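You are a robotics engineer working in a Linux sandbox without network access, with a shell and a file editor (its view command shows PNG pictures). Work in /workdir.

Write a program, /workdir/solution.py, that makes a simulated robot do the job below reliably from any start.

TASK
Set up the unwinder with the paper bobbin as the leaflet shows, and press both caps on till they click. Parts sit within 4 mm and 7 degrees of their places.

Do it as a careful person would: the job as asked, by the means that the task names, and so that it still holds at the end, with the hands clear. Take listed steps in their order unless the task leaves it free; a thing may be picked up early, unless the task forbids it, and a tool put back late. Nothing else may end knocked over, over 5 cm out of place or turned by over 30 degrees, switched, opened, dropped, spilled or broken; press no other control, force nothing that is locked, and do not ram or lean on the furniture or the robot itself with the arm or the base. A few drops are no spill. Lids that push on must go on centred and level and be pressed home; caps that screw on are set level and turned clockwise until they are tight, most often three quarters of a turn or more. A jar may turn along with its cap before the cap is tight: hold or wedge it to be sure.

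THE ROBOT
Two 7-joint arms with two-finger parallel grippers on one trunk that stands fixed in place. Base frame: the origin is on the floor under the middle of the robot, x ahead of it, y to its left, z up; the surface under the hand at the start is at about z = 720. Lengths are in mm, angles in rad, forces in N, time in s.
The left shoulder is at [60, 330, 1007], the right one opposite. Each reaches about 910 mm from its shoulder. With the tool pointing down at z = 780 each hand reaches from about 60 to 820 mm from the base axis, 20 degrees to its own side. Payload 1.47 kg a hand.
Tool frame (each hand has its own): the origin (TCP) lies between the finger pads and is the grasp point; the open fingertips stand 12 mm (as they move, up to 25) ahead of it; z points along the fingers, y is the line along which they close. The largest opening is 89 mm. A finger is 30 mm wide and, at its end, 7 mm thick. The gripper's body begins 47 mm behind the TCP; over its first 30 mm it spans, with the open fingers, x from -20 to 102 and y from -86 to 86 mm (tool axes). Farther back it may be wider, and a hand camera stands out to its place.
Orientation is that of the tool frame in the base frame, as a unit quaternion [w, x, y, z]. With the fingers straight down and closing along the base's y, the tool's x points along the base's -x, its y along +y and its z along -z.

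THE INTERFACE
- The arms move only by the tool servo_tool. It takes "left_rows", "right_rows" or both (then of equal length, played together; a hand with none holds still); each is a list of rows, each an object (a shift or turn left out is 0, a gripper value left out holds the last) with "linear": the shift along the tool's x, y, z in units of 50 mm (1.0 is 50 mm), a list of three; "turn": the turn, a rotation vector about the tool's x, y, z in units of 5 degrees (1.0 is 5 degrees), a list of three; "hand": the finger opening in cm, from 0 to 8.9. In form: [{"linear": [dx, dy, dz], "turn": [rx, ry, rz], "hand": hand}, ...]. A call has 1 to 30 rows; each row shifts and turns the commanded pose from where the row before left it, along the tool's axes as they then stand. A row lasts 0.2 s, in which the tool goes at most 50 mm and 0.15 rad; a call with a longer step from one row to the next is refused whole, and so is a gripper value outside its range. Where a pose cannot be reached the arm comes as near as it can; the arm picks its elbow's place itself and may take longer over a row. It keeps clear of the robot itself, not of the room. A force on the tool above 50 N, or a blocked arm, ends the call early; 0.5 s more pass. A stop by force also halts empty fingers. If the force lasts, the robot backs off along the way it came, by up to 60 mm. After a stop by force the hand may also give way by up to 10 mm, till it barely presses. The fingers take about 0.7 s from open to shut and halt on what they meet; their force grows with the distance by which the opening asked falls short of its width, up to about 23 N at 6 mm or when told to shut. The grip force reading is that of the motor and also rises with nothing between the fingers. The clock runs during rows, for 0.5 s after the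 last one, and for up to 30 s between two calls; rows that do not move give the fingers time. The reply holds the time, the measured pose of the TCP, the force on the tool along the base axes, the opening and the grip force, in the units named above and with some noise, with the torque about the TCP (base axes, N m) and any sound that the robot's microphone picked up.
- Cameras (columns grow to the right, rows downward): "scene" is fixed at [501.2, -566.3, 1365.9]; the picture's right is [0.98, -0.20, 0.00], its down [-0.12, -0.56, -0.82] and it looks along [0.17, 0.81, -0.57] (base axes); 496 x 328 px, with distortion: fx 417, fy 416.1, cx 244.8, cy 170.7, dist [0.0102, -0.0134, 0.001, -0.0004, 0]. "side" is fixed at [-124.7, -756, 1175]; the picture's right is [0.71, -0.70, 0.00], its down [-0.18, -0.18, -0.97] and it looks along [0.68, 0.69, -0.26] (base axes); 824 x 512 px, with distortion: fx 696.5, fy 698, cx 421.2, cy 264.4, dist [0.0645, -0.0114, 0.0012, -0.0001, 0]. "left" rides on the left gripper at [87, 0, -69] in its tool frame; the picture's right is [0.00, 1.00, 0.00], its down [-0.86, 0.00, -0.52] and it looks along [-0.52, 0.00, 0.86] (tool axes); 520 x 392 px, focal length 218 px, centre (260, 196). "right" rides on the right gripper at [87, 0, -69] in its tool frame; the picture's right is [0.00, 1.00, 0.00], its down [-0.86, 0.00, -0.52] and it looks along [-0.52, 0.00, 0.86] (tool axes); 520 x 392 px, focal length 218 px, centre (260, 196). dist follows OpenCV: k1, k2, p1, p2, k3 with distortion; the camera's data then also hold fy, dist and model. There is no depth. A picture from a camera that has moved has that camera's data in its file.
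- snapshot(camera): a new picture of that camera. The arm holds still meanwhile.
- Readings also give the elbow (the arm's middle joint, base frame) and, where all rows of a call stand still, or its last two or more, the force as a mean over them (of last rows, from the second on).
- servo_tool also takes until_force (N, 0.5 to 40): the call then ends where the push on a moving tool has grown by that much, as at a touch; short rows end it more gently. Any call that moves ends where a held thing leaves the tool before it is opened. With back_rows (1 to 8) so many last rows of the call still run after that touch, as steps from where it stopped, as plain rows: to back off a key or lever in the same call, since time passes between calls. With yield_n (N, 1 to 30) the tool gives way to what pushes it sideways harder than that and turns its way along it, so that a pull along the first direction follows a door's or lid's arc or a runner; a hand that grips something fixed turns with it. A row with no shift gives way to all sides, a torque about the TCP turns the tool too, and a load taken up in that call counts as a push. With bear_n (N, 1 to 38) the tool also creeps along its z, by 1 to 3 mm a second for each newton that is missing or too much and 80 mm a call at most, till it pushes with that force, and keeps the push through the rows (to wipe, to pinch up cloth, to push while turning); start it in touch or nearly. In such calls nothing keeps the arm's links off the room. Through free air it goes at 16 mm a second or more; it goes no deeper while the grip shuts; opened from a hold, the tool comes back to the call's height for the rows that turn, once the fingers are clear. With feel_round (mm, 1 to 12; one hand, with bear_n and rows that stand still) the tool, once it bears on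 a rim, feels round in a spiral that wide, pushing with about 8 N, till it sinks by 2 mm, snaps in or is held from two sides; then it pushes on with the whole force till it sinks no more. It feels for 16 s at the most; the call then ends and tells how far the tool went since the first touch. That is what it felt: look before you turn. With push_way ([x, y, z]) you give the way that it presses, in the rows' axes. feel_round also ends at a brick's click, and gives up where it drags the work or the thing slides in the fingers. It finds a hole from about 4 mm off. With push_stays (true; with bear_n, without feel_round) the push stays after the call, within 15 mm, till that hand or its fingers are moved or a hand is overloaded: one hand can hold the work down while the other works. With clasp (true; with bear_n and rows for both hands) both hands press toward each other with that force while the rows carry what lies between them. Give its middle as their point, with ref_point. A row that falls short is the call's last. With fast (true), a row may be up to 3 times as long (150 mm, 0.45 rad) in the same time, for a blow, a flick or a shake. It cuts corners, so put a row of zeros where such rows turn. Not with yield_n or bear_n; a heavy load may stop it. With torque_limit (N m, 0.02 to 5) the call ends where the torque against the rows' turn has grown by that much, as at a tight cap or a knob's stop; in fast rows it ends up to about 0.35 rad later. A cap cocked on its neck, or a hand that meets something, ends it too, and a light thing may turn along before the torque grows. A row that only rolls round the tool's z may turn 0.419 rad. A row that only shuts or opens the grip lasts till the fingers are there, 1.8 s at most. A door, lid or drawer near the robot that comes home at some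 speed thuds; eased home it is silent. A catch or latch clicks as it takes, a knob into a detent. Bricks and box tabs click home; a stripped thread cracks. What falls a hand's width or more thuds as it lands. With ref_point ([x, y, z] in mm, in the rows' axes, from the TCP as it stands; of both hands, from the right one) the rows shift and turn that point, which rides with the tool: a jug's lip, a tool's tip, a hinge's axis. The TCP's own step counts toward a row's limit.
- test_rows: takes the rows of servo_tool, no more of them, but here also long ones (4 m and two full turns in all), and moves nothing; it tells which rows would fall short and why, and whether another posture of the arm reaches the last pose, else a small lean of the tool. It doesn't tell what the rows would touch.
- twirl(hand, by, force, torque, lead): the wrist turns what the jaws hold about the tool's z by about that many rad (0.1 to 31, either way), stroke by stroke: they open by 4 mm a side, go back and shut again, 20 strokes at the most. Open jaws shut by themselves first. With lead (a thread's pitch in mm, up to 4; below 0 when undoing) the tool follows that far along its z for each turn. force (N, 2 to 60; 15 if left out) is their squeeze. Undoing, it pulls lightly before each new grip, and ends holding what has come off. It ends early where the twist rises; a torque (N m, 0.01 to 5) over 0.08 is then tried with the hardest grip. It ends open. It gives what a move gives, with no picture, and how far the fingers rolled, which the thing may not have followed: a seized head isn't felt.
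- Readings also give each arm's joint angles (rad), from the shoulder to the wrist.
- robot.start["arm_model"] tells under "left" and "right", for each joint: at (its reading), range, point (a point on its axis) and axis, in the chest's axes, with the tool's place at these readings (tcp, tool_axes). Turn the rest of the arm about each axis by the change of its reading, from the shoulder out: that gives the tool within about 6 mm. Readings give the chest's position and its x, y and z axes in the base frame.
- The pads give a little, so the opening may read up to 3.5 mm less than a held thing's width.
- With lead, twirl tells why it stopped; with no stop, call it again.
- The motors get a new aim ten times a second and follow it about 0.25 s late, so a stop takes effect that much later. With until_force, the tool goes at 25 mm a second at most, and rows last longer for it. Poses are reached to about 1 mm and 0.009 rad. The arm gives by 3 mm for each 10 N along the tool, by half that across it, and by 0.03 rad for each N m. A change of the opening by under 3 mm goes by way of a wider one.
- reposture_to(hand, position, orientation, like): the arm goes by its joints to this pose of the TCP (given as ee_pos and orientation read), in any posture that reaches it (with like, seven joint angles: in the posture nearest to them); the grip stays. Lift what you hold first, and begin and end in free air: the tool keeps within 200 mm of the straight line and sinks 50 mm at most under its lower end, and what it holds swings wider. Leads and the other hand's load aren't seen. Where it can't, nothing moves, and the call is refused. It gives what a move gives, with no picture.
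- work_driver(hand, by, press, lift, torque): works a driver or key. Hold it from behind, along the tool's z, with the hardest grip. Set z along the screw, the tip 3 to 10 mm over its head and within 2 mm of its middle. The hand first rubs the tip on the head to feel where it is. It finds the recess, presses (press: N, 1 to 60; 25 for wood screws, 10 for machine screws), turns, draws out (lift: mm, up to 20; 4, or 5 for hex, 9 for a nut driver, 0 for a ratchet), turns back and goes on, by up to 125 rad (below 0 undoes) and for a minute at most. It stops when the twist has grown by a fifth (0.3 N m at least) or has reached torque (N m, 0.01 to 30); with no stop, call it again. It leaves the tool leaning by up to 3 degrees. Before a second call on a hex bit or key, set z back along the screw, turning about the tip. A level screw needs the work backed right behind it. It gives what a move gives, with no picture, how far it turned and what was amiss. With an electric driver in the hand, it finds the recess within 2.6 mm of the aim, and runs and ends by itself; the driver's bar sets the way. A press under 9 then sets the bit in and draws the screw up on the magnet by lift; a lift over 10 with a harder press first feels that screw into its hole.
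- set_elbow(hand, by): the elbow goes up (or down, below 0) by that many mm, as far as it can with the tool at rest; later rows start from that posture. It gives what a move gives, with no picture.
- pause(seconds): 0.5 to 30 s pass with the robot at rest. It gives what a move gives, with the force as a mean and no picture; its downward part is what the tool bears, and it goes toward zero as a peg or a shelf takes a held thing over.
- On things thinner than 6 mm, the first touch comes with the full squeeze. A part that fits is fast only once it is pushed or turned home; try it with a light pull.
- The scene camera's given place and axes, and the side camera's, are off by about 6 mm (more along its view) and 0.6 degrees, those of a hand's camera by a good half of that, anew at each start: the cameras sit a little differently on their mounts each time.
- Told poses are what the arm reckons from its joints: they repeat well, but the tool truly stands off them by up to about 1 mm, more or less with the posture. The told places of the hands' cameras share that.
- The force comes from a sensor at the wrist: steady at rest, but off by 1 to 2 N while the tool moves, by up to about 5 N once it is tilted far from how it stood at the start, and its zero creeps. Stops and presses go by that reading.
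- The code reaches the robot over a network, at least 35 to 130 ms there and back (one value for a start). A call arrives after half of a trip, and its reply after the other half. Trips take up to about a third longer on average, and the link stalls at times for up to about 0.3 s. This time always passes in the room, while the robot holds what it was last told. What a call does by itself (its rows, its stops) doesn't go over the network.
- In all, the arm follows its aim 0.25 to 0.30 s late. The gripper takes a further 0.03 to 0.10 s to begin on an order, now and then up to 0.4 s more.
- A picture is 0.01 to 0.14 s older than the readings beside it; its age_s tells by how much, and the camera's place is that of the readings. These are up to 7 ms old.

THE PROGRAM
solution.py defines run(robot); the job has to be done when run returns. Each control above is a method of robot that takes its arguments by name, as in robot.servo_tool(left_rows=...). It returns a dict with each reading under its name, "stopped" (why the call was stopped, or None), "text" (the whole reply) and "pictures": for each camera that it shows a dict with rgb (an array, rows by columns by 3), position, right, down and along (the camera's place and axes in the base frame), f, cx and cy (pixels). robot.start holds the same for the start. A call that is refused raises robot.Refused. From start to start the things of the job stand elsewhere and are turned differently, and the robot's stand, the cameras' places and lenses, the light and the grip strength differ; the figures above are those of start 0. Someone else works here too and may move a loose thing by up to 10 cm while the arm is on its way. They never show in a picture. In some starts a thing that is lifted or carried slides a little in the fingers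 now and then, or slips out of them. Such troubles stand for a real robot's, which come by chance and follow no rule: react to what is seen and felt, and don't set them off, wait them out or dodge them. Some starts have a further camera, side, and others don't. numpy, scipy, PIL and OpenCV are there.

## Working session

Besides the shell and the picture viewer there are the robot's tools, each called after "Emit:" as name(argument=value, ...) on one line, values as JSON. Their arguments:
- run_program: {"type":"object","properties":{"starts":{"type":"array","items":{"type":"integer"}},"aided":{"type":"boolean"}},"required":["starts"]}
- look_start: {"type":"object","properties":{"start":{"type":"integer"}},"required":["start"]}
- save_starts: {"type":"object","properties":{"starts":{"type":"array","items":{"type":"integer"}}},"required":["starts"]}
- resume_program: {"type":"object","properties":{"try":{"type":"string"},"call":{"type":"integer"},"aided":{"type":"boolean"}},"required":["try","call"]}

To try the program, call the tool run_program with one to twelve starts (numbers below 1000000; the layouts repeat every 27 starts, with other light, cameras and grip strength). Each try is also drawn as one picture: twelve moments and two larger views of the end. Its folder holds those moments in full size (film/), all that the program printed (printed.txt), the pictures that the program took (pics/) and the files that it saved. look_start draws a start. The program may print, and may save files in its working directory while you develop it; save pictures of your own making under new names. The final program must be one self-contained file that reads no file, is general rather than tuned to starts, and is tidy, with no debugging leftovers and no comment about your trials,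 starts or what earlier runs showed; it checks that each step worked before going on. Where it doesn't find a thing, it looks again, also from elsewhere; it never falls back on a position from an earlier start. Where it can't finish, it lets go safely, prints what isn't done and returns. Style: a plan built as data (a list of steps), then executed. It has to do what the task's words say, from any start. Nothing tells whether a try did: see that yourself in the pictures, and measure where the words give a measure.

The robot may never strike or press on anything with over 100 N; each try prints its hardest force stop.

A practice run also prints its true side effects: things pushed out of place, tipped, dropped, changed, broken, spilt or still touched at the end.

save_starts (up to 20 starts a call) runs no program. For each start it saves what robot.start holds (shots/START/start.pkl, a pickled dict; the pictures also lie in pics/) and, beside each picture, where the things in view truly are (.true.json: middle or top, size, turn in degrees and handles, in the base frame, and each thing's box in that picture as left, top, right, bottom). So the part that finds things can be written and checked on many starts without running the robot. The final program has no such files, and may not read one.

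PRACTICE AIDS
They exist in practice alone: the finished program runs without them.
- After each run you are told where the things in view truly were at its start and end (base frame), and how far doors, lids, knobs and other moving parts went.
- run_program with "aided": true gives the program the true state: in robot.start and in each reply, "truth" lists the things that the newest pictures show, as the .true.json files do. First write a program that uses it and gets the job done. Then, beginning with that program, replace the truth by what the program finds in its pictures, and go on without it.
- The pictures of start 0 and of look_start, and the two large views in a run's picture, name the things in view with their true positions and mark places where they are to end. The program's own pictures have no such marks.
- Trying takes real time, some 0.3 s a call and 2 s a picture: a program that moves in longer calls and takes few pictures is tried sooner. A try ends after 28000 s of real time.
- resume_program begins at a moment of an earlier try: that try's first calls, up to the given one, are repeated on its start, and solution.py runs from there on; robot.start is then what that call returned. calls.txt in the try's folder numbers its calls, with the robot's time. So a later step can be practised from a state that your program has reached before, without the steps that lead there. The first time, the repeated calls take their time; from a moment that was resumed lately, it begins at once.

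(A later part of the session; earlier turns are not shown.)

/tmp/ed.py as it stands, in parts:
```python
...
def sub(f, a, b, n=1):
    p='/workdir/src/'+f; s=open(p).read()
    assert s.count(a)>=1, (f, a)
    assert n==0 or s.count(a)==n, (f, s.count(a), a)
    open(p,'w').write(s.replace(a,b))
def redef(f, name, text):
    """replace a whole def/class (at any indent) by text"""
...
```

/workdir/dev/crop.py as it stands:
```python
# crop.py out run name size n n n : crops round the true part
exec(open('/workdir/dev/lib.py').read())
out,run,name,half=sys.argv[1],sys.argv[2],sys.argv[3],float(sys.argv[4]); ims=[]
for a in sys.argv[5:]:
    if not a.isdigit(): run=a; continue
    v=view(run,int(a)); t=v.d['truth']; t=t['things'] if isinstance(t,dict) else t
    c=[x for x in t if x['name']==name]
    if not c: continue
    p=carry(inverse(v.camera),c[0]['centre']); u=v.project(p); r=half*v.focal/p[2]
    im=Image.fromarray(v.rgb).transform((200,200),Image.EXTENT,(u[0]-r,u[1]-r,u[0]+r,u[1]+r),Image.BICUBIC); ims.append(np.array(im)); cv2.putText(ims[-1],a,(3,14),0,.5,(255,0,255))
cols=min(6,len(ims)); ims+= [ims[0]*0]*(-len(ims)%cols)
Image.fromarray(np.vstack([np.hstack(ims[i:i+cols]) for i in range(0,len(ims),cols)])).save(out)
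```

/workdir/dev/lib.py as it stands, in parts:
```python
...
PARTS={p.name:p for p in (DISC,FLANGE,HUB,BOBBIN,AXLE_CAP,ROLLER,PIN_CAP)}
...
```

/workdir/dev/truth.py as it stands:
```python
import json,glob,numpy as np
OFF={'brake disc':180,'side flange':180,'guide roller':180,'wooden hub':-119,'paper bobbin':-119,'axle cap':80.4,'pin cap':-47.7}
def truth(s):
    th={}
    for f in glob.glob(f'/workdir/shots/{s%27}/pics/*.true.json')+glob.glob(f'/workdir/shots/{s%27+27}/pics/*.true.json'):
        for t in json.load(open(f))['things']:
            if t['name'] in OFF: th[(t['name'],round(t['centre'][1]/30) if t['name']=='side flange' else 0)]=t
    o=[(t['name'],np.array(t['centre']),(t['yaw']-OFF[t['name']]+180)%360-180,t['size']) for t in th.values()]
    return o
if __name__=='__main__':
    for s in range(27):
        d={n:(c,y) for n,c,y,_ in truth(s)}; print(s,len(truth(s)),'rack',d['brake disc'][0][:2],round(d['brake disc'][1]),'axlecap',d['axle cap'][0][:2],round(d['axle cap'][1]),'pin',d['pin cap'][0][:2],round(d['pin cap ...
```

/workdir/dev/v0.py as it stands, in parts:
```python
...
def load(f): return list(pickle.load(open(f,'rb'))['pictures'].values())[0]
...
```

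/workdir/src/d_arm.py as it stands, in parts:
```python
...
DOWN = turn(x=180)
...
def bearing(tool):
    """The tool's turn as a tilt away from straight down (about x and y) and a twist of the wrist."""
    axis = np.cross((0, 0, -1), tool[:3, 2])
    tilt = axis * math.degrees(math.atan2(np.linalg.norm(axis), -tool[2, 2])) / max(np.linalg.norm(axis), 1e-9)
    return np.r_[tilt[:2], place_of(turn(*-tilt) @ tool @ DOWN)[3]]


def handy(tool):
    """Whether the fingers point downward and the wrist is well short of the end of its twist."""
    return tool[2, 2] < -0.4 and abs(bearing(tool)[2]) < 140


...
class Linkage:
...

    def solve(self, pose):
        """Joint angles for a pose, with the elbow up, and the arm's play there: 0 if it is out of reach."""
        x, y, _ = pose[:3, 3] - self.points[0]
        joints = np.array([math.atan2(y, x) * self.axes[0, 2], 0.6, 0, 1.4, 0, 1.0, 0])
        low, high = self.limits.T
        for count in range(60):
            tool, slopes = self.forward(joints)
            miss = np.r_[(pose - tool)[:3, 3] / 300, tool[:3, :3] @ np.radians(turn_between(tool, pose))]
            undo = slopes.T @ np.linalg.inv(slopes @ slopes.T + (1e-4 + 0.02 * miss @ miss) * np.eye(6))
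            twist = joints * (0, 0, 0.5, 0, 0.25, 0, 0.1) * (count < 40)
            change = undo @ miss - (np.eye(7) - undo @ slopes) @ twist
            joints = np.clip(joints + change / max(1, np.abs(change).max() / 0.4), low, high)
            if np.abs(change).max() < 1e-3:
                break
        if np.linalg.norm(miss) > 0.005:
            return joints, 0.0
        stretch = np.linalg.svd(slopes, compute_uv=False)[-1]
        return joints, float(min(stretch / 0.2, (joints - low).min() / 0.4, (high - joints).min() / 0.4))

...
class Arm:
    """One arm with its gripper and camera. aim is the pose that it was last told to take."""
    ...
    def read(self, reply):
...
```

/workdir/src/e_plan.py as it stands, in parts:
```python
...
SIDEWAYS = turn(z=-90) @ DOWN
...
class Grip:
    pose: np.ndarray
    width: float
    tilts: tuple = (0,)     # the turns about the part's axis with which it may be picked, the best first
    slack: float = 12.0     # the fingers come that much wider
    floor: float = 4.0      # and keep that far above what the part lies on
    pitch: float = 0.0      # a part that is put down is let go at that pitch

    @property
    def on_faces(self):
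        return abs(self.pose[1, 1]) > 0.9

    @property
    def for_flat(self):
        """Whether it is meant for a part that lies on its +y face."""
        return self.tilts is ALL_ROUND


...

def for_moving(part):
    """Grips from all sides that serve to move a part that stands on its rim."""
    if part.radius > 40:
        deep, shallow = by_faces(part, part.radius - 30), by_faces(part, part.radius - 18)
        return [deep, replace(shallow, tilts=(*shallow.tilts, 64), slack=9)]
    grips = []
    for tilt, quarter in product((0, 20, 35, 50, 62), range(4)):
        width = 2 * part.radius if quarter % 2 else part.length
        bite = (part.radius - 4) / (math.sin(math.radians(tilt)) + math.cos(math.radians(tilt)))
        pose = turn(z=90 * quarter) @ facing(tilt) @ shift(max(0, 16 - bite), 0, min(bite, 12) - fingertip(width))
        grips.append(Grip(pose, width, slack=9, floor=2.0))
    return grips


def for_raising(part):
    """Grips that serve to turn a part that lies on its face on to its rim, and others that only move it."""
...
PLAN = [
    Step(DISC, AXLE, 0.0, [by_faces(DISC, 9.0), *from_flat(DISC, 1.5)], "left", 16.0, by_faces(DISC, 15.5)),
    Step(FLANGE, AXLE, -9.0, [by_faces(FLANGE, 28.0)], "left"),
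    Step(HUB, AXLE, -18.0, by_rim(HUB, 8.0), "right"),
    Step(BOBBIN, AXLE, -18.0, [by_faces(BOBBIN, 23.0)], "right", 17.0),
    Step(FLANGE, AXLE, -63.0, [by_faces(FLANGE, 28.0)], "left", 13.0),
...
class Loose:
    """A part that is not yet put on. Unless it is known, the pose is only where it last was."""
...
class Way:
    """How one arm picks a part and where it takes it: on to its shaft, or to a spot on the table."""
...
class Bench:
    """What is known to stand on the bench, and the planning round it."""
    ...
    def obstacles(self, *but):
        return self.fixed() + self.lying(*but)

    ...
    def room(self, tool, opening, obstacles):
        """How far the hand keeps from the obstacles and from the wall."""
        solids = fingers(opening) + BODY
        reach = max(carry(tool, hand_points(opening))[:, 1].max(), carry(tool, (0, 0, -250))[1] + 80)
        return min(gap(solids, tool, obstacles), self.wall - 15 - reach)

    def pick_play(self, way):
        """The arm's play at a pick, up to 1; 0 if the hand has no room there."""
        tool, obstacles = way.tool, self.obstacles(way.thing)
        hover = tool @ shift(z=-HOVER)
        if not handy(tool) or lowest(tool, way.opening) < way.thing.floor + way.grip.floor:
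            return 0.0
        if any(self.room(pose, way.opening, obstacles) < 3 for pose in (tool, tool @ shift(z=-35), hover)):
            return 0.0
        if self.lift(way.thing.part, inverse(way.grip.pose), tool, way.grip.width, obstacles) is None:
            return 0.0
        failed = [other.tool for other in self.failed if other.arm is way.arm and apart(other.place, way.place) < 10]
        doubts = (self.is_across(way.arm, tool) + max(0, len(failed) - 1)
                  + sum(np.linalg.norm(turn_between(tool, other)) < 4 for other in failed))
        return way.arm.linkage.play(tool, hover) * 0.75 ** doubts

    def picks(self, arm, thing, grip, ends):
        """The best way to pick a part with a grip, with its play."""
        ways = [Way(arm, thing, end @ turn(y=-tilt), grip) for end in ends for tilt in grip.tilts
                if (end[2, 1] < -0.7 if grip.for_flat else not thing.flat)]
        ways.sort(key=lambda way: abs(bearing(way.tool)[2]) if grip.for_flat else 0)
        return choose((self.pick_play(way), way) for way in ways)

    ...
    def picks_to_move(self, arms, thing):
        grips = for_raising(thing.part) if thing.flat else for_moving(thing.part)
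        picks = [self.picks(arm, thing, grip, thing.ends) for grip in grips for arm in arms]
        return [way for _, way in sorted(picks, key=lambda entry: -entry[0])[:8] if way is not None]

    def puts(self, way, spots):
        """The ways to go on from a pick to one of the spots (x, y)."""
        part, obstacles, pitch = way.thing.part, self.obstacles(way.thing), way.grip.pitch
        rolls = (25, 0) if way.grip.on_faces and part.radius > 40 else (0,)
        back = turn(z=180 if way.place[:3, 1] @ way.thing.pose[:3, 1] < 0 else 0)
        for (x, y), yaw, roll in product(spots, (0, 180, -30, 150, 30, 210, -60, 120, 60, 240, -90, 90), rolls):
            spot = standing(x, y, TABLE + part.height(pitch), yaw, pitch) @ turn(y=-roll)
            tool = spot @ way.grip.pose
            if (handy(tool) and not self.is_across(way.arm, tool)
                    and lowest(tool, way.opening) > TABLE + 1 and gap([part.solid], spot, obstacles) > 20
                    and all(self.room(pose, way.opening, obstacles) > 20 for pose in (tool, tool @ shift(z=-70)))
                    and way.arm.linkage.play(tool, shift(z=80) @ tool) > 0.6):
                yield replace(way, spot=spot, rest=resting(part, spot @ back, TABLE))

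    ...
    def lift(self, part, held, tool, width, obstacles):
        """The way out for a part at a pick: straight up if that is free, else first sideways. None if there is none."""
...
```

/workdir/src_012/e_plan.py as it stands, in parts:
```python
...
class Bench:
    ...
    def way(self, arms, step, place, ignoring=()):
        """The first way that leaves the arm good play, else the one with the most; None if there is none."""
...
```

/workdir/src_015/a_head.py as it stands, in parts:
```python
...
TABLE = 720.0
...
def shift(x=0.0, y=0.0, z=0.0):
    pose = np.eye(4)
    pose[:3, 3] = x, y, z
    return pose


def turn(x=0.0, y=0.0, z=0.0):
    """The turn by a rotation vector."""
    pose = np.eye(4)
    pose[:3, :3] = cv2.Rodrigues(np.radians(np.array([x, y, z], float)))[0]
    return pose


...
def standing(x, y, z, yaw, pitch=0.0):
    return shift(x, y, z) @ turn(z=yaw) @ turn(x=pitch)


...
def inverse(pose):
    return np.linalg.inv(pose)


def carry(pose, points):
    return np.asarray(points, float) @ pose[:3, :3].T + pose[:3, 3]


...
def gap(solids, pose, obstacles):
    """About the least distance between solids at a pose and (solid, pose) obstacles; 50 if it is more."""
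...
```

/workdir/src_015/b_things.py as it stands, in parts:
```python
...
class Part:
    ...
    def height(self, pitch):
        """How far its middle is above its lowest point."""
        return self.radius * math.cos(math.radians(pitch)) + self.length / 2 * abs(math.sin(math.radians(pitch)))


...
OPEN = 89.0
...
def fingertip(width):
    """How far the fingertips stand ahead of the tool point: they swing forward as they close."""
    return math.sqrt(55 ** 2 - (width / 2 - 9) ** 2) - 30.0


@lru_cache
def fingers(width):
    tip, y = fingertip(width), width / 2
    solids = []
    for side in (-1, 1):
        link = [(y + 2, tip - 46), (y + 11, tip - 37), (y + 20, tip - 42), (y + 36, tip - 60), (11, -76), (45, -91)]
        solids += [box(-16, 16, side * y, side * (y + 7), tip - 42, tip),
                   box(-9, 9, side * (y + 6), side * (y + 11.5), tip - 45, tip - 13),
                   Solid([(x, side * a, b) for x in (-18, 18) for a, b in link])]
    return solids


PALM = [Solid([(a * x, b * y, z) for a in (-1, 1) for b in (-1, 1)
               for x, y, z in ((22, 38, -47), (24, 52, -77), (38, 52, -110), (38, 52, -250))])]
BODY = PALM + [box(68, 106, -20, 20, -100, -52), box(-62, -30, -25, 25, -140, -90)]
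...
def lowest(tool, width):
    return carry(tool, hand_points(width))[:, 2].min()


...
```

View /workdir/m1.png

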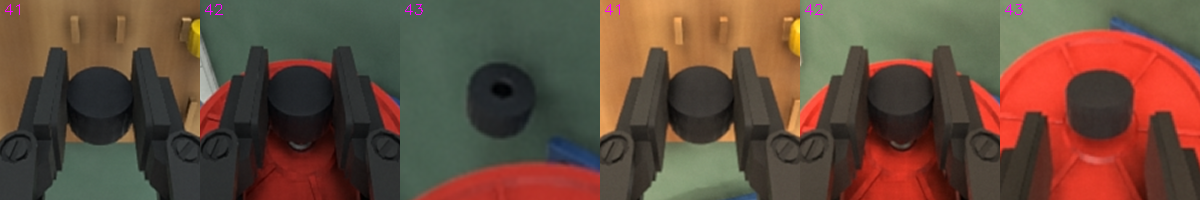

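```bash
cd /workdir && W=200 dev/lg 017_start102 | grep -v -E "enter|slide|route|gripped" | sed -n '8,$p' | cut -c1-190; echo; W=200 dev/lg 017_start107 | sed -n '/seated wooden/,$p'
```

```text
  54.8   cand side flange (([703.6, 290. , 787.7,  -2.4]), 0.71) (([705.8, 360.3, 787.7,  -2.1]), 0.64)
  54.8   cand guide roller (([554.2, 330.7, 739.9,  -2. ]), 0.84) (([510.4, 533.8, 739.9, -44.4]), 0.02)
  61.5 hover brake disc left [ -0.7 -15.   -2.8] 25 [609.4 328.3 751.8  -2.    0. ] [-0.2 -0.3  0.1] [0.2 0.  0.8] 0.45 true [-0.3 -0.3  0.3]
  73.3 in hand [ 0.  -0.3  0.2] [ 0.5  0.  -0.3] 0.79 true [ 0.  -0.3  0. ]
  76.4    . l [610.8 287.  926.8] F [ 0.5 -1.9  0.9] w 0.0 stopped in row 8 (left hand): the held thing left the tool; the commanded pose is now the measured one 
  77.6 TROUBLE it slipped out of the fingers
  79.7 seated brake disc [0. 0. 0.] [0. 0. 0.] 0.0
  84.7 seated brake disc [ 0.  2. -0.] [18.2  0.  -1. ] 0.11
  90.4 seated brake disc [-0.  -0.8 -0. ] [ 0.1 -0.   0. ] 0.01
  95.9   cand brake disc (([606.6,  64.8, 747.6,  81. ,  25. ]), 0.0) (([ 726.6,   79.8,  742.8, -117. ,   50. ]), 0.0)
 100.6   cand brake disc (([609.4, 328.6, 747.9,  -2.6,  -0. ]), 0.76) (([586.4, 528.9, 747.3,   0.3,  31.4]), 0.06) (([634. , 528.7, 747.4,  -0.7,  31.5]), 0.05)
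 120.5 examine brake disc 3 [610.3 328.3 751.7  -1.7  -0. ] 0.62 true [-0.3 -0.3  0.3] 90 
 130.8 hover brake disc left [ -1.4 -45.   -1.7] 25 [610.2 328.4 751.7  -1.7   0. ] [-0.1  0.2 -0. ] [0. 0. 0.] 0.58 true [ 0.1 -0.4  0.3]
 142.7 in hand [ 0.3 -0.2  0.3] [ 0.7  0.  -0.1] 0.88 true [-0.8 -0.9 -0.1]
 153.2 in hand [-1.6 -0.1 -0.9] [ 0.2 -0.  -0.2] 0.87 true [-1.5  0.1 -1. ]
 179.5 seated brake disc [-0.2 -0.2 -0.1] [ 0.4  0.  -0.3] 0.75
 189.1 hover side flange left [ -1.  -25.   -2.4] 25 [703.  290.2 787.8  -2.1  -0. ] [-0.7  0.2  0.1] [0.1 0.  0.3] 0.61 true [ 0.1 -0.2  0.1]
 200.8 in hand [0.4 0.1 0.6] [ 0.   0.  -0.3] 0.85 true [-0.1 -0.6 -0.2]
 210.4 in hand [ 0.4 -0.   0.6] [-0.   0.  -0.1] 0.89 true [-0.7 -0.3  0.1]
 229.7 seated side flange [-0.1 -0.7 -0. ] [-0.3 -0.  -0.2] 0.87
 242.7 hover wooden hub right [   0.    -0.  -112.7] 25 [ 686.6 -113.3  745.7  -21.9   -0. ] [ 0.4 -1.1 -0.1] [-0.  -0.   0.8] 0.51 true [0.3 0.4 0.3]
 254.3 in hand [-0.2 -0.   0. ] [-2.4  0.   0.1] 0.63 true [-0.3  0.2 -0.6]
 258.2 in hand [-0.2 -0.   0. ] [-1.7  0.   0.1] 0.82 true [-0.1 -0.2 -1.1]
 277.3 seated wooden hub [-0.5 -0.7 -0.1] [-0.3  0.  -0.3] 0.8
 285.9 hover paper bobbin right [ -9.4 -23.2 -22.1] 25 [ 804.9 -166.9  777.9  -22.4    0. ] [ 0.9 -0.1 -0. ] [-0.1  0.  -0.3] 0.58 true [ 0.2 -0.1  0. ]
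 298.4 in hand [ 0.   0.  -0.5] [ 0.5 -0.  -0.3] 0.65 true [-0.8 -0.2 -1. ]
 302.0 in hand [-3.3  0.  -3.9] [ 0.3  0.  -0.2] 0.79 true [-2.4 -0.3 -4.3]
 314.7 seated paper bobbin [ -0.2 -18.3  -1.3] [ 0.   0.  -0.4] 0.89
 327.7 push [ 0.3 -0.6  1.1]
 329.9 seated paper bobbin [-0.5 -1.5 -0.6] [-1.4 -0.   0.2] 0.38
 343.8 hover side flange left [ -0.9 -25.   -2.1] 25 [705.9 360.1 787.9  -2.1   0. ] [ 0.1 -0.2  0.2] [0. 0. 0.] 0.71 true [-0.8 -0.1  0.5]
 355.6 in hand [0.  0.1 1. ] [-0.1  0.   0. ] 0.81 true [-0.9 -0.1  0.2]
 364.1    . l [683.1 -40.1 892.7] F [ 0.   0.2 -0.3] w 0.0 stopped in row 30 (left hand): the held thing left the tool; the commanded pose is now the measured one heard: thud
 365.4 TROUBLE it slipped out of the fingers
 367.4 seated side flange [  0.  -26.5  -0. ] [-2.5 -0.  -0.6] 0.11
 372.1 seated side flange [ -0.4 -19.1  -0.1] [-16.3  -0.   -2.8] 0.1
 377.0 seated side flange [  0.1 -18.6   0. ] [-11.5   0.    2.2] 0.13
 381.5   cand side flange (([703.6, -39.1, 780.4, 175.1,  23.8]), 0.32) (([709.1,  47.3, 783.9,  -0. ,   0. ]), 0.0)
 413.4 examine side flange 4 [701.9 -36.5 778.5 179.2   4.2] 0.69 true [-1.1  0.5  0.4] 86 
 430.0 spots -30 0 2
 436.3 spots -300 15 2
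 443.6 hover side flange right [ -3.6 -55.    1.4] 0.0 [702.1 -36.4 778.8  -0.5  -4. ] [0.2 0.1 0.4] [0.3 0.  0. ] 0.64 true [ 0.6 -0.6 -0.6]
 460.5    . r [ 662.4 -343.4  865.9] F [-0.4  0.4  0. ] w 0.0 stopped in row 19 (right hand): the held thing left the tool; the commanded pose is now the measured one 
 461.8 TROUBLE it slipped out of the fingers
 463.9 seated side flange [0. 0. 0.] [0. 0. 0.] 0.0
 471.6 seated side flange [-0.  -2.7 -0. ] [ 2.3 -0.  -0.1] 0.01
 476.6 seated side flange [ 0.1 -2.3 -0. ] [13.2  0.  -0.8] 0.0
 483.1   cand side flange (([ 669.9, -412.3,  725. ,  162.8,   88.8]), 0.94) (([ 669.3, -372. ,  765.4,  -42. ,   62.3]), 0.16)
 508.4 examine side flange 4 [ 669.9 -412.3  724.5 -145.2   90. ] 0.84 true [ 0.5 -0.5 -0.5] 180 
 526.0 spots -300 3 6
 533.8 hover side flange right [  3.7 -44.8   4.8] 0.0 [ 669.5 -412.6  724.5  168.7  -90. ] [-0.3 -0.3  0.1] [-0. -0.  0.] 0.9 true [-0.4  0.5 -0.4]
 551.8 in hand [ 0.7  0.  -0.5] [ 0.3 -0.  -0.2] 0.8 true [ 0.1  0.9 -0.5]
 558.5 down [-0.2 -0.4 -0.6] [ 0.   1.  -0.2]
 572.7 hover side flange right [ 12.5 -21.7  30. ] 25 [ 815.1 -422.2  777.9   30.2    0.1] [ 4.5  1.4 -2. ] [0.2 0.  0.1] 0.65 true [ 0.  -0.6  1.2]
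 584.9 in hand [0.5 0.1 1. ] [ 0.1  0.  -0.6] 0.88 true [ 0.5 -0.7  0.3]
 589.1    . r [ 727.1 -199.6  881.1] F [-0.6  1.   0.9] w 0.0 stopped in row 14 (right hand): the held thing left the tool; the commanded pose is now the measured one 
 590.4 TROUBLE it slipped out of the fingers
 592.2 seated side flange [-1.1 -2.7  0.1] [ 2.5 -0.   1.7] 0.02
 597.0 seated side flange [ 0.   1.1 -0. ] [17.  -0.   1.8] 0.01
 602.1 seated side flange [ 0.1 -2.8 -0. ] [13.4  0.  -1.5] 0.0
 608.6   cand side flange (([ 739.6, -305.4,  731.2,  169.5,   84.5]), 0.93) (([ 726.7, -280. ,  779.7,   58.2,   28.2]), 0.24)
 632.6 examine side flange 4 [ 740.5 -305.5  728.8  162.7   85.9] 0.72 true [-0.6  0.2 -0.5] 4 
 649.3 spots -300 2 6
 657.0 hover side flange right [ -2.6 -45.8  -9. ] 0.0 [ 739.9 -305.6  728.9  156.6   86.2] [-0.5 -0.2  0.1] [-0.3 -0.   0.4] 0.73 true [-0.2 -0.1 -1.1]
 672.3    . r [ 720.3 -335.2  844.7] F [-0.6 -1.1  0. ] w 0.0 stopped in row 9 (right hand): the held thing left the tool; the commanded pose is now the measured one 
 673.6 TROUBLE it slipped out of the fingers
 675.6 seated side flange [-0.1  3.6  0.4] [-0.9 -0.   0.7] 0.04
 680.7 seated side flange [ 0.   0.8 -0. ] [16.8 -0.   1.7] 0.01
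 685.8 seated side flange [ 0.1 -1.8  0. ] [13.5  0.  -1. ] 0.0
 691.8   cand side flange (([ 724.7, -320.5,  725.1,  -49.5,   88.9]), 0.93) (([ 707.8, -328.4,  774.1,  124.8,   28.8]), 0.26)
 716.5 examine side flange 4 [ 724.6 -320.4  724.5 -169.1   90. ] 0.78 true [-0.2 -0.5 -0.7] 0 
 733.1 spots -300 1 6
 741.6 spots -30 0 6
 744.7 spots 240 0 6
 756.5 spots -300 1 6
 764.9 spots -30 0 6
 769.6 spots 240 0 6
 779.0 spots -300 25 8
 792.8 spots -30 15 8
 800.5 spots 240 27 8
 812.5 spots -300 28 8
 828.3 spots -30 16 8
 836.1 spots 240 27 8
 836.1 GIVE UP the side flange lies where no hand can take it

 311.4 seated wooden hub [ 0.2 -5.5 -0.4] [-0.5  0.  -0.5] 0.83
 322.9 push [ 0.1 -0.6  1.5]
 325.1 seated wooden hub [ 0.  -1.3 -0.2] [-1.4 -0.  -0.7] 0.87
 325.1 GIVE UP the paper bobbin lies where no hand can take it
```

```bash
cd /workdir && grep -n "view" runs/017_start106/log.txt | awk '$2>465 && $2<655 {printf "%s:%s ", $2,$4}'; python3 dev/crop.py m1.png 017_start106 "pin cap" 40 $(grep "view" runs/017_start106/log.txt | awk '$1>465 && $1<810 {print $3}')
```

```text
471.1:58 473.1:59 479.0:60 480.9:61 492.7:62 498.4:63 615.0:64 631.6:65 633.5:66 645.0:67 650.7:68 
```

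View /workdir/m1.png

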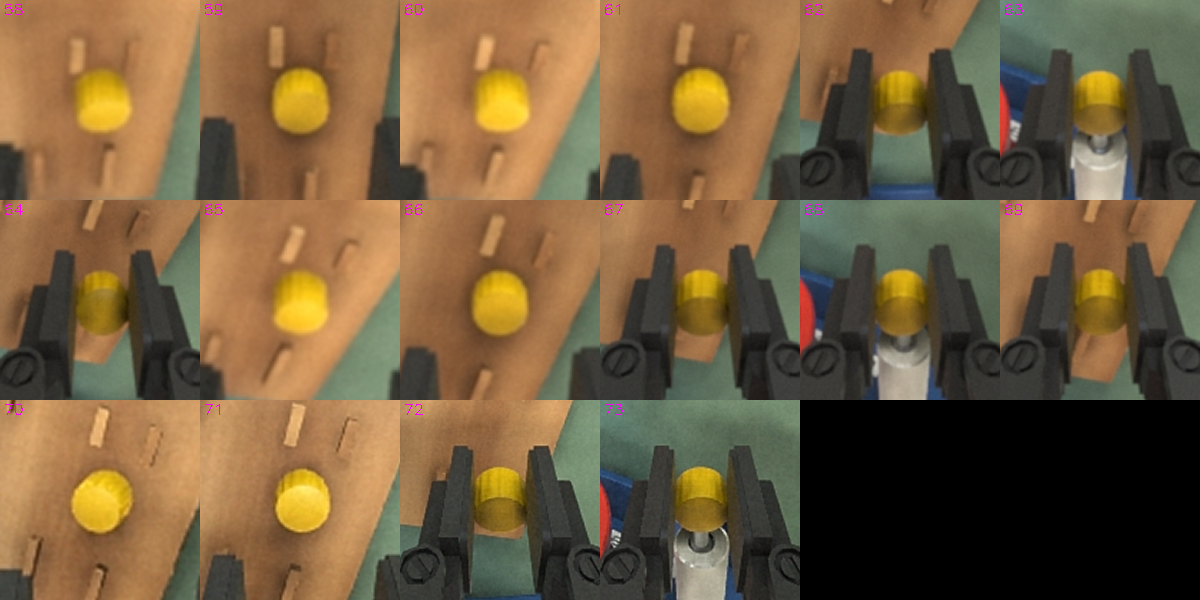

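```bash
cd /workdir && cat > dev/drops.py <<'EOF'
# where dropped or moved parts came to rest (truth), relative to the stand
import sys,glob,re,pickle,numpy as np
for f in sorted(g for a in sys.argv[1:] for g in glob.glob(f'/workdir/runs/{a}*/log.txt')):
    run=f.split('/')[-2]; part=None; pend=None; last=None; sy=None
    for l in open(f):
        m=re.match(r'\s*[\d.]+ stand left \[([^\]]*)\]',l)
        if m: sy=float(m.group(1).split()[1])
        m=re.match(r'\s*[\d.]+ hover (\w+ \w+)',l)
        if m: part=m.group(1)
        m=re.match(r'\s*[\d.]+    \. \w \[([^\]]*)\]',l)
        if m: last=np.array(m.group(1).split(),float)
        if 'TROUBLE' in l and ('slipped' in l or 'not between' in l or 'dropped' in l): pend=(part,last,l.split()[0],0)
        m=re.match(r'\s*[\d.]+    view (\d+)',l)
        if m and pend:
            t=pickle.load(open(f.replace('log.txt','v%03d.pkl'%int(m.group(1))),'rb'))['truth'] or []
            t=t['things'] if isinstance(t,dict) else t
            c=[x for x in t if x['name']==pend[0] and not (abs(x['centre'][0]-705)<3 and x['centre'][2]>820 and x['centre'][1]>sy-20 and pend[0]=='side flange')]
            pend=(*pend[:3],pend[3]+1)
            if c and pend[3]>=2:
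                x=min(c,key=lambda x:np.linalg.norm(np.array(x['centre'])-pend[1])); o=np.array([705,sy,720])
                print(run[:3],run[9:],'%-12s'%pend[0],'hand',(pend[1]-o).round().astype(int),'rest',(np.array(x['centre'])-o).round().astype(int),'tilt',x['tilt']); pend=None
EOF
python3 dev/drops.py 012 013 014 015 016 017
```

```text
012 0 paper bobbin hand [ -83 -350  291] rest [ -71 -425   22] tilt 180
012 11 side flange  hand [ 49 282 150] rest [ 82 271  68] tilt 90
012 13 side flange  hand [ 12 211 236] rest [ 45 213  68] tilt 90
012 2 brake disc   hand [-16 -96 169] rest [  3 -95  24] tilt 90
012 2 side flange  hand [ 35 212 211] rest [ 53 202  67] tilt 90
012 24 brake disc   hand [-17 -97 173] rest [ -40 -125   11] tilt 162
012 7 wooden hub   hand [ -75 -190  150] rest [ -76 -189   26] tilt 90
013 18 brake disc   hand [-87 140 116] rest [-82 112  19] tilt 163
015 13 brake disc   hand [-14 -97 151] rest [  1 -98  24] tilt 90
015 13 brake disc   hand [-38 -97  85] rest [ 32 -98  24] tilt 90
015 13 side flange  hand [ 28 141 161] rest [ 52 143  68] tilt 90
015 2 brake disc   hand [-12 -95 152] rest [  2 -95  24] tilt 90
015 2 side flange  hand [ 44 203 300] rest [ 90 262  67] tilt 90
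015 2 axle cap     hand [  20 -257   36] rest [  -6 -167   23] tilt 90
015 24 pin cap      hand [ -84 -281   38] rest [-102 -218   19] tilt 90
015 24 pin cap      hand [-105 -187  109] rest [ -90 -233   16] tilt 180
016 14 axle cap     hand [ -56 -374   37] rest [ -50 -297   23] tilt 90
016 16 side flange  hand [ 46 209 294] rest [ 73 242  68] tilt 90
016 16 side flange  hand [-22 -96 170] rest [148 -97  60] tilt 90
016 2 brake disc   hand [-14 -96 151] rest [  1 -98  24] tilt 90
016 2 guide roller hand [-80  87 179] rest [ -4 129  12] tilt 90
016 24 pin cap      hand [ -99 -135   82] rest [ -68 -209   16] tilt 180
016 24 pin cap      hand [ -85 -139   84] rest [-80 -58  11] tilt 90
016 3 axle cap     hand [  43 -370   42] rest [  35 -290   23] tilt 90
017 102 brake disc   hand [-94 235 206] rest [-95 272  32] tilt 90
017 102 side flange  hand [-22 -96 173] rest [ -2 -93  59] tilt 86
017 102 side flange  hand [ -42 -400  146] rest [ -35 -469    4] tilt 180
017 102 side flange  hand [  23 -256  161] rest [  36 -362    9] tilt 4
017 102 side flange  hand [  15 -391  124] rest [  20 -377    4] tilt 0
017 103 axle cap     hand [  15 -288   41] rest [   9 -185   23] tilt 90
017 107 brake disc   hand [-12 212 107] rest [  5 183  19] tilt 163
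017 110 guide roller hand [-81  86 180] rest [-28 123  12] tilt 90
017 111 wooden hub   hand [  -4 -117  115] rest [85  2 18] tilt 90
```

```bash
cd /workdir && cp -r src src_017 && cat dev/ed.py && cat > /tmp/e1.py <<'EOF'
exec(open('/workdir/dev/ed.py').read())
E='/workdir/src/e_plan.py'; F='/workdir/src/f_job.py'; C='/workdir/src/c_vision.py'; D='/workdir/src/d_arm.py'; A='/workdir/src/a_head.py'
sub(E,"""    pitch: float = 0.0      # a part that is put down is let go at that pitch
""","""    pitch: float = 0.0      # a part that is put down is let go at that pitch
    skew: tuple = (0, 0, 0)     # the turn that the fingers give the part as they shut
""")
redef(E,'for_moving','''@lru_cache
def for_moving(part):
    """Grips from all sides that serve to move a part that stands on its rim, the plainest first."""
    skews, wide = (0, -15, 15, -30, 30), part.radius > 40
    depths, ends = (30 - part.radius, 18 - part.radius) if wide else (12,), max(0, part.length / 2 - 10)
    options = [(0.5 * abs(tilt - 20) + abs(skew) + abs(cant) + depths[0] - depth,
                astride(part, part.length, DOWN, depth, tilt, (cant, 0, skew)))
               for tilt, skew, cant, depth in product(range(-30, 66, 12), skews, (0, -18, 18), depths)]
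    options += [(0.5 * abs(lean) + abs(skew) + abs(tilt) + abs(y),
                 astride(part, 2 * part.radius, shift(y=y) @ turn(x=lean) @ SIDEWAYS, 12, tilt, (0, 0, skew)))
                for lean, skew, tilt, y in product((-20, 0, 20, 35, 50, 62), skews, (0, -15, 15, -30, 30), {0, -ends})
                if not wide]
    return [grip for _, grip in sorted(options, key=lambda entry: entry[0]) if grip is not None]
''')
sub(E,"@lru_cache\ndef for_moving",'''def astride(part, width, pose, depth, tilt, skew):
    """The grip with the fingertips that far past a pose, or as far as the table allows. None if it has no hold."""
    turned, pose = turn(*skew) @ turn(y=-tilt), pose @ shift(z=depth - fingertip(width))
    for slack in np.arange(9, min(45, OPEN - width), 5):
        up = (turned @ pose)[2, :3] * (1, 0, 1)
        x, _, z = up / (up @ up) * max(0, 2.5 - part.radius - lowest(turned @ pose, width + slack))
        if abs(x) > 13 or -z > (depth - 2.5 if depth > 0 else 3):
            return None
        if gap(fingers(width + slack) + PALM, turned @ pose @ shift(x, 0, z), [(part.solid, np.eye(4))]) > 4:
            return Grip(pose @ shift(x, 0, z), width, (tilt,), slack, 2.0, skew=skew)
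    return None


@lru_cache
def for_moving''')
sub(E,"ways = [Way(arm, thing, end @ turn(y=-tilt), grip) for end in ends for tilt in grip.tilts","ways = [Way(arm, thing, end @ turn(*grip.skew) @ turn(y=-tilt), grip) for end in ends for tilt in grip.tilts")
sub(E,"""        picks = [self.picks(arm, thing, grip, thing.ends) for grip in grips for arm in arms]
        return [way for _, way in sorted(picks, key=lambda entry: -entry[0])[:8] if way is not None]
""","""        picks = []
        for grip, arm in product(grips, arms):
            picks.append(self.picks(arm, thing, grip, thing.ends))
            if sum(play for play, _ in picks) > 10:
                break
        return [way for _, way in sorted(picks, key=lambda entry: -entry[0])[:8] if way is not None]
""")
sub(E,"""        if any(self.room(pose, way.opening, obstacles) < 3 for pose in (tool, tool @ shift(z=-35), hover)):
            return 0.0
        if self.lift(way.thing.part, inverse(way.grip.pose), tool, way.grip.width, obstacles) is None:
            return 0.0
""","""        if not way.arm.linkage.spans(tool):
            return 0.0
        poses = [tool, tool @ shift(z=-35), *(shift(z=z) @ hover for z in (0, 40, 80))]
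        if any(self.room(pose, way.opening, obstacles) < 3 for pose in poses):
            return 0.0
        play = way.arm.linkage.play(tool, hover)
        if play == 0 or self.lift(way.thing.part, inverse(way.grip.pose), tool, way.grip.width, obstacles) is None:
            return 0.0
""")
sub(E,"return way.arm.linkage.play(tool, hover) * 0.75 ** doubts","return play * 0.75 ** doubts")
sub(E,"rolls = (25, 0) if way.grip.on_faces and part.radius > 40 else (0,)","rolls = (25, 0) if way.grip.on_faces and part.radius > 40 else dict.fromkeys((0, way.grip.tilts[0]))")
sub(D,'''    def solve(self, pose):''','''    def spans(self, pose):
        """Whether the arm is long enough for a pose."""
        wrist = carry(pose @ inverse(self.tool), self.points[5])
        return math.dist(wrist, self.points[1]) < sum(math.dist(self.points[3], self.points[k]) for k in (1, 5))

    def solve(self, pose):''')
EOF
python3 /tmp/e1.py && cat > /tmp/t.py <<'EOF'
exec(open('/workdir/dev/lib.py').read())
import types
d=pickle.load(open('/workdir/shots/0/start.pkl','rb'))
def log_reply(*a): pass
R=types.SimpleNamespace(start=d); arms=[Arm(R,h) for h in('left','right')]
L=arms[0].linkage; print(L.points,L.axes,L.limits,carry(inverse(L.tool),L.points[5]),sum(math.dist(L.points[3], L.points[k]) for k in (1, 5)))
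for p in PARTS.values():
    t=time.time(); g=for_moving(p); print(p.name,len(g),round(time.time()-t,1),sorted({x.slack for x in g}))
EOF
python3 /tmp/t.py
```

```text
import re
def sub(f, a, b, n=1):
    p='/workdir/src/'+f; s=open(p).read()
    assert s.count(a)>=1, (f, a)
    assert n==0 or s.count(a)==n, (f, s.count(a), a)
    open(p,'w').write(s.replace(a,b))
def redef(f, name, text):
    """replace a whole def/class (at any indent) by text"""
    p='/workdir/src/'+f; L=open(p).read().split('\n')
    idx=[i for i,l in enumerate(L) if re.match(r'\s*(def|class) %s\b'%name,l)]
    assert len(idx)==1,(name,idx)
    i=idx[0]; ind=len(L[i])-len(L[i].lstrip()); j=i+1
    while j<len(L) and (not L[j].strip() or len(L[j])-len(L[j].lstrip())>ind): j+=1
    while not L[j-1].strip(): j-=1
    new=text.strip('\n').split('\n') if text.strip() else []
    if not new:
        while j<len(L) and not L[j].strip(): j+=1
    open(p,'w').write('\n'.join(L[:i]+new+L[j:]))Traceback (most recent call last):
  File "/tmp/e1.py", line 3, in <module>
    sub(E,"""    pitch: float = 0.0      # a part that is put down is let go at that pitch
    ~~~^^^^^^^^^^^^^^^^^^^^^^^^^^^^^^^^^^^^^^^^^^^^^^^^^^^^^^^^^^^^^^^^^^^^^^^^^^^^^^^^^^^
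    ""","""    pitch: float = 0.0      # a part that is put down is let go at that pitch
    ^^^^^^^^^^^^^^^^^^^^^^^^^^^^^^^^^^^^^^^^^^^^^^^^^^^^^^^^^^^^^^^^^^^^^^^^^^^^^^^^^^^^
        skew: tuple = (0, 0, 0)     # the turn that the fingers give the part as they shut
        ^^^^^^^^^^^^^^^^^^^^^^^^^^^^^^^^^^^^^^^^^^^^^^^^^^^^^^^^^^^^^^^^^^^^^^^^^^^^^^^^^^
    """)
    ^^^^
  File "<string>", line 3, in sub
FileNotFoundError: [Errno 2] No such file or directory: '/workdir/src//workdir/src/e_plan.py'
python3.13: can't open file '/tmp/t.py': [Errno 2] No such file or directory
```

```bash
cd /workdir && cat >> dev/ed.py <<'EOF'

A,B,C,D,E,F='a_head.py','b_things.py','c_vision.py','d_arm.py','e_plan.py','f_job.py'
EOF
sed -i '2d' /tmp/e1.py && python3 /tmp/e1.py; cat > /tmp/t.py <<'EOF'
exec(open('/workdir/dev/lib.py').read())
import types
d=pickle.load(open('/workdir/shots/0/start.pkl','rb'))
def log_reply(*a): pass
R=types.SimpleNamespace(start=d); arms=[Arm(R,h) for h in('left','right')]
L=arms[0].linkage; print(L.points,L.axes,L.limits,carry(inverse(L.tool),L.points[5]),sum(math.dist(L.points[3], L.points[k]) for k in (1, 5)))
for p in PARTS.values():
    t=time.time(); g=for_moving(p); print(p.name,len(g),round(time.time()-t,1),sorted({int(x.slack) for x in g}))
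EOF
python3 /tmp/t.py
```

```text
[[  60.2  330.  1007. ]
 [  60.2  330.  1007. ]
 [ -28.3  210.3 1259.4]
 [  18.6  220.4 1280.6]
 [ 349.5  336.9 1297.4]
 [ 349.5  336.9 1297.4]
 [ 419.2  367.  1200.4]] [[ 0.    0.   -1.  ]
 [-0.8   0.59  0.  ]
 [ 0.3   0.41 -0.86]
 [-0.33  0.89  0.31]
 [-0.91 -0.39  0.16]
 [-0.4   0.92  0.  ]
 [ 0.   -0.    1.  ]] [[-3.05  3.05]
 [-2.02  2.06]
 [-3.05  3.05]
 [-0.05  3.16]
 [-3.05  3.05]
 [-1.66  3.11]
 [-3.05  3.05]] [  69.72  -30.06 -246.8 ] 648.868173818488
brake disc 190 0.4 [9, 24, 29, 34]
side flange 98 0.7 [9, 24, 29, 34, 39, 44]
wooden hub 204 0.3 [9, 19, 24]
paper bobbin 188 0.7 [9, 24, 29, 34, 39, 44]
axle cap 102 0.2 [9, 14, 19, 24]
guide roller 100 0.2 [9, 14, 19, 24, 34, 39]
pin cap 62 0.1 [9, 14, 19]
```

```bash
cd /workdir && cat > /tmp/e2.py <<'EOF'
exec(open('/workdir/dev/ed.py').read())
redef(D,'spans','''    def spans(self, pose):
        """Whether the arm is long enough for a pose."""
        x, y, z = carry(inverse(self.tool), self.points[5])
        length = sum(math.dist(self.points[3], self.points[k]) for k in (1, 5)) + math.hypot(x, y)
        return math.dist(carry(pose, (0, 0, z)), self.points[1]) < length
''')
sub(E,"""        if not way.arm.linkage.spans(tool):
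            return 0.0
""","")
sub(E,"        if not handy(tool) or lowest(tool, way.opening) < way.thing.floor + way.grip.floor:","        if not (handy(tool) and way.arm.linkage.spans(tool) and lowest(tool, way.opening) > way.thing.floor + way.grip.floor):")
EOF
python3 /tmp/e2.py; time python3 dev/t9.py 40
```

```text
brake disc {'direct': 36, 'aside': 3, 'twice': 0, 'NOPUT': 0, 'NONE': 1} max 2s
     ('NON', 20, -50, -90, -6, 55)
side flange {'direct': 24, 'aside': 16, 'twice': 0, 'NOPUT': 0, 'NONE': 0} max 3s
    
wooden hub {'direct': 33, 'aside': 4, 'twice': 0, 'NOPUT': 0, 'NONE': 3} max 3s
     ('NON', 118, -50, 0, -8, 105) ('NON', -31, -58, -90, -169, 255) ('NON', 102, -12, -90, 17, 155)
paper bobbin {'direct': 10, 'aside': 30, 'twice': 0, 'NOPUT': 0, 'NONE': 0} max 3s
    
side flange {'direct': 25, 'aside': 15, 'twice': 0, 'NOPUT': 0, 'NONE': 0} max 2s
    
axle cap {'direct': 12, 'aside': 17, 'twice': 1, 'NOPUT': 0, 'NONE': 10} max 4s
     ('NON', -47, -69, 90, 2, 155) ('NON', -16, -73, 0, -85, 205) ('NON', 11, -65, -90, 67, 155) ('NON', 77, -20, 0, 61, 105) ('NON', 103, -57, 0, -25, 55) ('NON', 34, -52, 0, -15, 55) ('NON', 45, -80, 0, 10, 205) ('NON', -6, -70, -90, 24, 105) ('NON', -71, -43, -90, -13, 155) ('NON', 53, -56, 0, 12, 105)
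guide roller {'direct': 26, 'aside': 10, 'twice': 0, 'NOPUT': 0, 'NONE': 4} max 3s
     ('NON', 74, -76, 0, 2, 255) ('NON', 65, -45, 0, -41, 55) ('NON', 74, -19, 0, 1, 55) ('NON', 6, -74, 0, -118, 255)
pin cap {'direct': 14, 'aside': 19, 'twice': 0, 'NOPUT': 0, 'NONE': 7} max 5s
     ('NON', -10, -63, 0, 42, 205) ('NON', -39, -52, 0, -4, 55) ('NON', -72, -56, 0, 78, 105) ('NON', -67, -46, -90, 144, 55) ('NON', 83, -71, 0, 17, 105) ('NON', 24, -79, 90, -22, 255) ('NON', -27, -57, 0, -128, 55)
real	2m8.767s
user	4m4.833s
sys	0m2.892s
```

```bash
cd /workdir && cat > dev/why.py <<'EOF'
# why.py step x y pitch yaw sy : what blocks the picks
exec(open('/workdir/dev/lib.py').read())
import types,collections
d=pickle.load(open('/workdir/shots/0/start.pkl','rb'))
def log_reply(*a): pass
R=types.SimpleNamespace(start=d); arms=[Arm(R,h) for h in('left','right')]
def why(k,x,y,pitch,yaw,sy):
    part=PLAN[k].part; b=Bench(shift(705,sy,720),sy+480); b.mounted=PLAN[:k]
    th=Loose(part,standing(705+x,sy+y,TABLE+part.height(pitch),yaw,pitch)); b.loose=[th]; obs=b.obstacles(th)
    C=collections.Counter(); near=[]
    for grip in (for_raising(part) if th.flat else for_moving(part)):
      for arm in arms:
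        for end in th.ends:
          for tilt in grip.tilts:
            if not (end[2,1]<-0.7 if grip.for_flat else not th.flat): continue
            w=Way(arm,th,end@turn(*grip.skew)@turn(y=-tilt),grip); t=w.tool
            if not handy(t): C['handy']+=1; continue
            if not arm.linkage.spans(t): C['span']+=1; continue
            if lowest(t,w.opening)<=th.floor+grip.floor: C['low']+=1; continue
            r=[min(50,b.room(p,w.opening,obs)) for p in (t,t@shift(z=-35),t@shift(z=-70),shift(z=40)@t@shift(z=-70),shift(z=80)@t@shift(z=-70))]
            pl=arm.linkage.play(t,t@shift(z=-70)) if min(r)>-15 else -1
            parts=[gap([s],t,obs) for s in BODY]+[gap(fingers(w.opening),t,obs)]
            near.append((min(r),arm.side[0],bearing(t).round(),np.round(r),np.round(parts),round(pl,2)))
            C['room' if min(r)<3 else 'play' if pl==0 else 'lift' if b.pick_play(w)==0 else 'ok']+=1
    print(part.name,(x,y,pitch,yaw,sy),dict(C))
    for n in sorted(near,key=lambda n:-n[0])[:3]: print('    ',*n[1:])
for a in sys.argv[1:]: why(*map(int,a.split(',')))
EOF
python3 dev/why.py 5,-16,-73,0,-85,205 5,45,-80,0,10,205 5,103,-57,0,-25,55 5,77,-20,0,61,105 7,-10,-63,0,42,205 7,-72,-56,0,78,105 7,83,-71,0,17,105 6,74,-76,0,2,255 2,118,-50,0,-8,105 2,85,2,0,-83,55 3,105,-80,0,2,105 5,81,-42,0,-13,205
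```

```text
axle cap (-16, -73, 0, -85, 205) {'handy': 60, 'room': 167, 'span': 181}
     r [ 56.  -7. 104.] [-3. 10. 27. 29. 32.] [23. -2. 50. -3.] 1.0
     l [ 54. -22.  89.] [-3. 12. 28. 26. 31.] [19. -3. 50. -3.] 0.89
     r [ 54. -22.  89.] [-3. 12. 28. 26. 31.] [19. -3. 50. -3.] 1.0
axle cap (45, -80, 0, 10, 205) {'room': 100, 'span': 172, 'handy': 136}
     l [ 47. -38.  31.] [-3.  5. 21. 13. 20.] [13. 20. 50. -3.] 1.0
     r [ 47. -38.  31.] [-3.  5. 21. 13. 20.] [13. 20. 50. -3.] 1.0
     r [  33.  -12. -110.] [-3. -1. 14. 10. 17.] [ 3. 50.  7. -3.] 0.07
axle cap (103, -57, 0, -25, 55) {'span': 249, 'handy': 120, 'room': 39}
     r [  32.  -15. -115.] [-13.  -7.   5.   5.  14.] [-11.  50.   9. -13.] 0.33
     r [  27.  -22. -130.] [-19. -13.  -4.  -4.   3.] [-19.  42.   3. -16.] -1
     l [-55. -24. -46.] [-21. -17. -15.  -4.   2.] [-21.  28.  -5. -17.] -1
axle cap (77, -20, 0, 61, 105) {'span': 281, 'handy': 68, 'room': 59}
     l [-59. -13. -98.] [-11.  -5.  -4.   2.  11.] [-11.  -7.  31.  -7.] 1.0
     r [ 52. -13.  76.] [-16.  -8.  -4.  -7.  -4.] [-16.  -1.  31. -14.] -1
     r [ 54. -16.  52.] [-17. -11.  -4.  -4.  -4.] [-14.  19.  32. -17.] -1
pin cap (-10, -63, 0, 42, 205) {'room': 106, 'span': 94, 'handy': 48}
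     l [ 51. -17.  72.] [-8.  1. 13. 10. 17.] [13. -8. 50.  1.] 0.61
     r [ 51. -17.  72.] [-8.  1. 13. 10. 17.] [13. -8. 50.  1.] 1.0
     l [ 45. -29.  57.] [-11.  -0.   7.   8.  12.] [  5. -11.  50.  -1.] 1.0
pin cap (-72, -56, 0, 78, 105) {'room': 159, 'handy': 36, 'span': 53}
     l [ 40. -36.  48.] [-5. -4.  6. 27. 39.] [ 7.  4. 50. -5.] 1.0
     r [ 40. -36.  48.] [-5. -4.  6. 27. 39.] [ 7.  4. 50. -5.] 1.0
     r [54.  3. 93.] [-5. -2. 13. 17. 16.] [15. -5. 50. -3.] 1.0
pin cap (83, -71, 0, 17, 105) {'span': 147, 'handy': 64, 'room': 37}
     r [ 39. -37.  47.] [-12.  -5.   4.   7.   7.] [-12.  -1.  41. -11.] 1.0
     r [ 31. -29.  47.] [-16. -14.  -6.   2.   7.] [-16.   6.  22. -14.] -1
     r [  22.  -20. -133.] [-16. -11.  -9.  -4.   6.] [-16.  37.  -4. -13.] -1
guide roller (74, -76, 0, 2, 255) {'span': 246, 'room': 74, 'handy': 80}
     l [  31.  -16. -118.] [ 1.  1. 10.  7. 22.] [ 3. 50. 18.  1.] 0.72
     l [  18.   -9. -118.] [ -7. -12.  -0.   6.   8.] [-7. 50. -4. -6.] 0.64
     l [  31.  -16. -118.] [ -7. -12.  -0.   5.   5.] [-7. 50. -0. -7.] 0.69
wooden hub (118, -50, 0, -8, 105) {'span': 589, 'handy': 162, 'room': 63, 'play': 1, 'ok': 1}
     r [ 33. -18. -93.] [25. 26. 25. 50. 50.] [28. 50. 33. 25.] 0.0
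     r [  27.  -26. -108.] [11. 13.  3. 27. 28.] [13. 50. 15. 11.] 0.04
     r [  27.  -26. -108.] [13. 12.  3. 30. 30.] [13. 50. 19. 19.] 0.6
wooden hub (85, 2, 0, -83, 55) {'handy': 236, 'span': 505, 'room': 75}
     l [ -53.   -5. -107.] [-4. -2. 12. 13. 23.] [ 7.  1. 50. -4.] 0.42
     l [-53. -19. -92.] [-5. -5.  2.  2. 12.] [-4. -3. 45. -5.] 1.0
     l [-50. -20. -68.] [-8. -4. -4.  1.  8.] [-8.  9. 37. -8.] 1.0
paper bobbin (105, -80, 0, 2, 105) {'span': 240, 'handy': 374, 'room': 105, 'ok': 33}
     r [ 22. -15.  14.] [29. 37. 42. 50. 50.] [50. 50. 50. 29.] 0.34
     r [ 13. -19. -16.] [26. 28. 31. 49. 50.] [42. 50. 47. 26.] 0.55
     r [ 13. -19. -16.] [26. 28. 29. 46. 50.] [39. 50. 35. 26.] 0.36
axle cap (81, -42, 0, -13, 205) {'span': 222, 'room': 70, 'handy': 116}
     l [-19.  -2. -12.] [-14.  -6.   3.   9.  17.] [-14.  50.  -5.  -5.] 0.25
     l [-35.  -1.  92.] [-16.  -4.  -4.  -3.   6.] [-13.  15.  -1. -16.] -1
     l [-18.  -4.   3.] [-18.  -9.   5.   3.  13.] [-18.  50. -18.  -1.] -1
```

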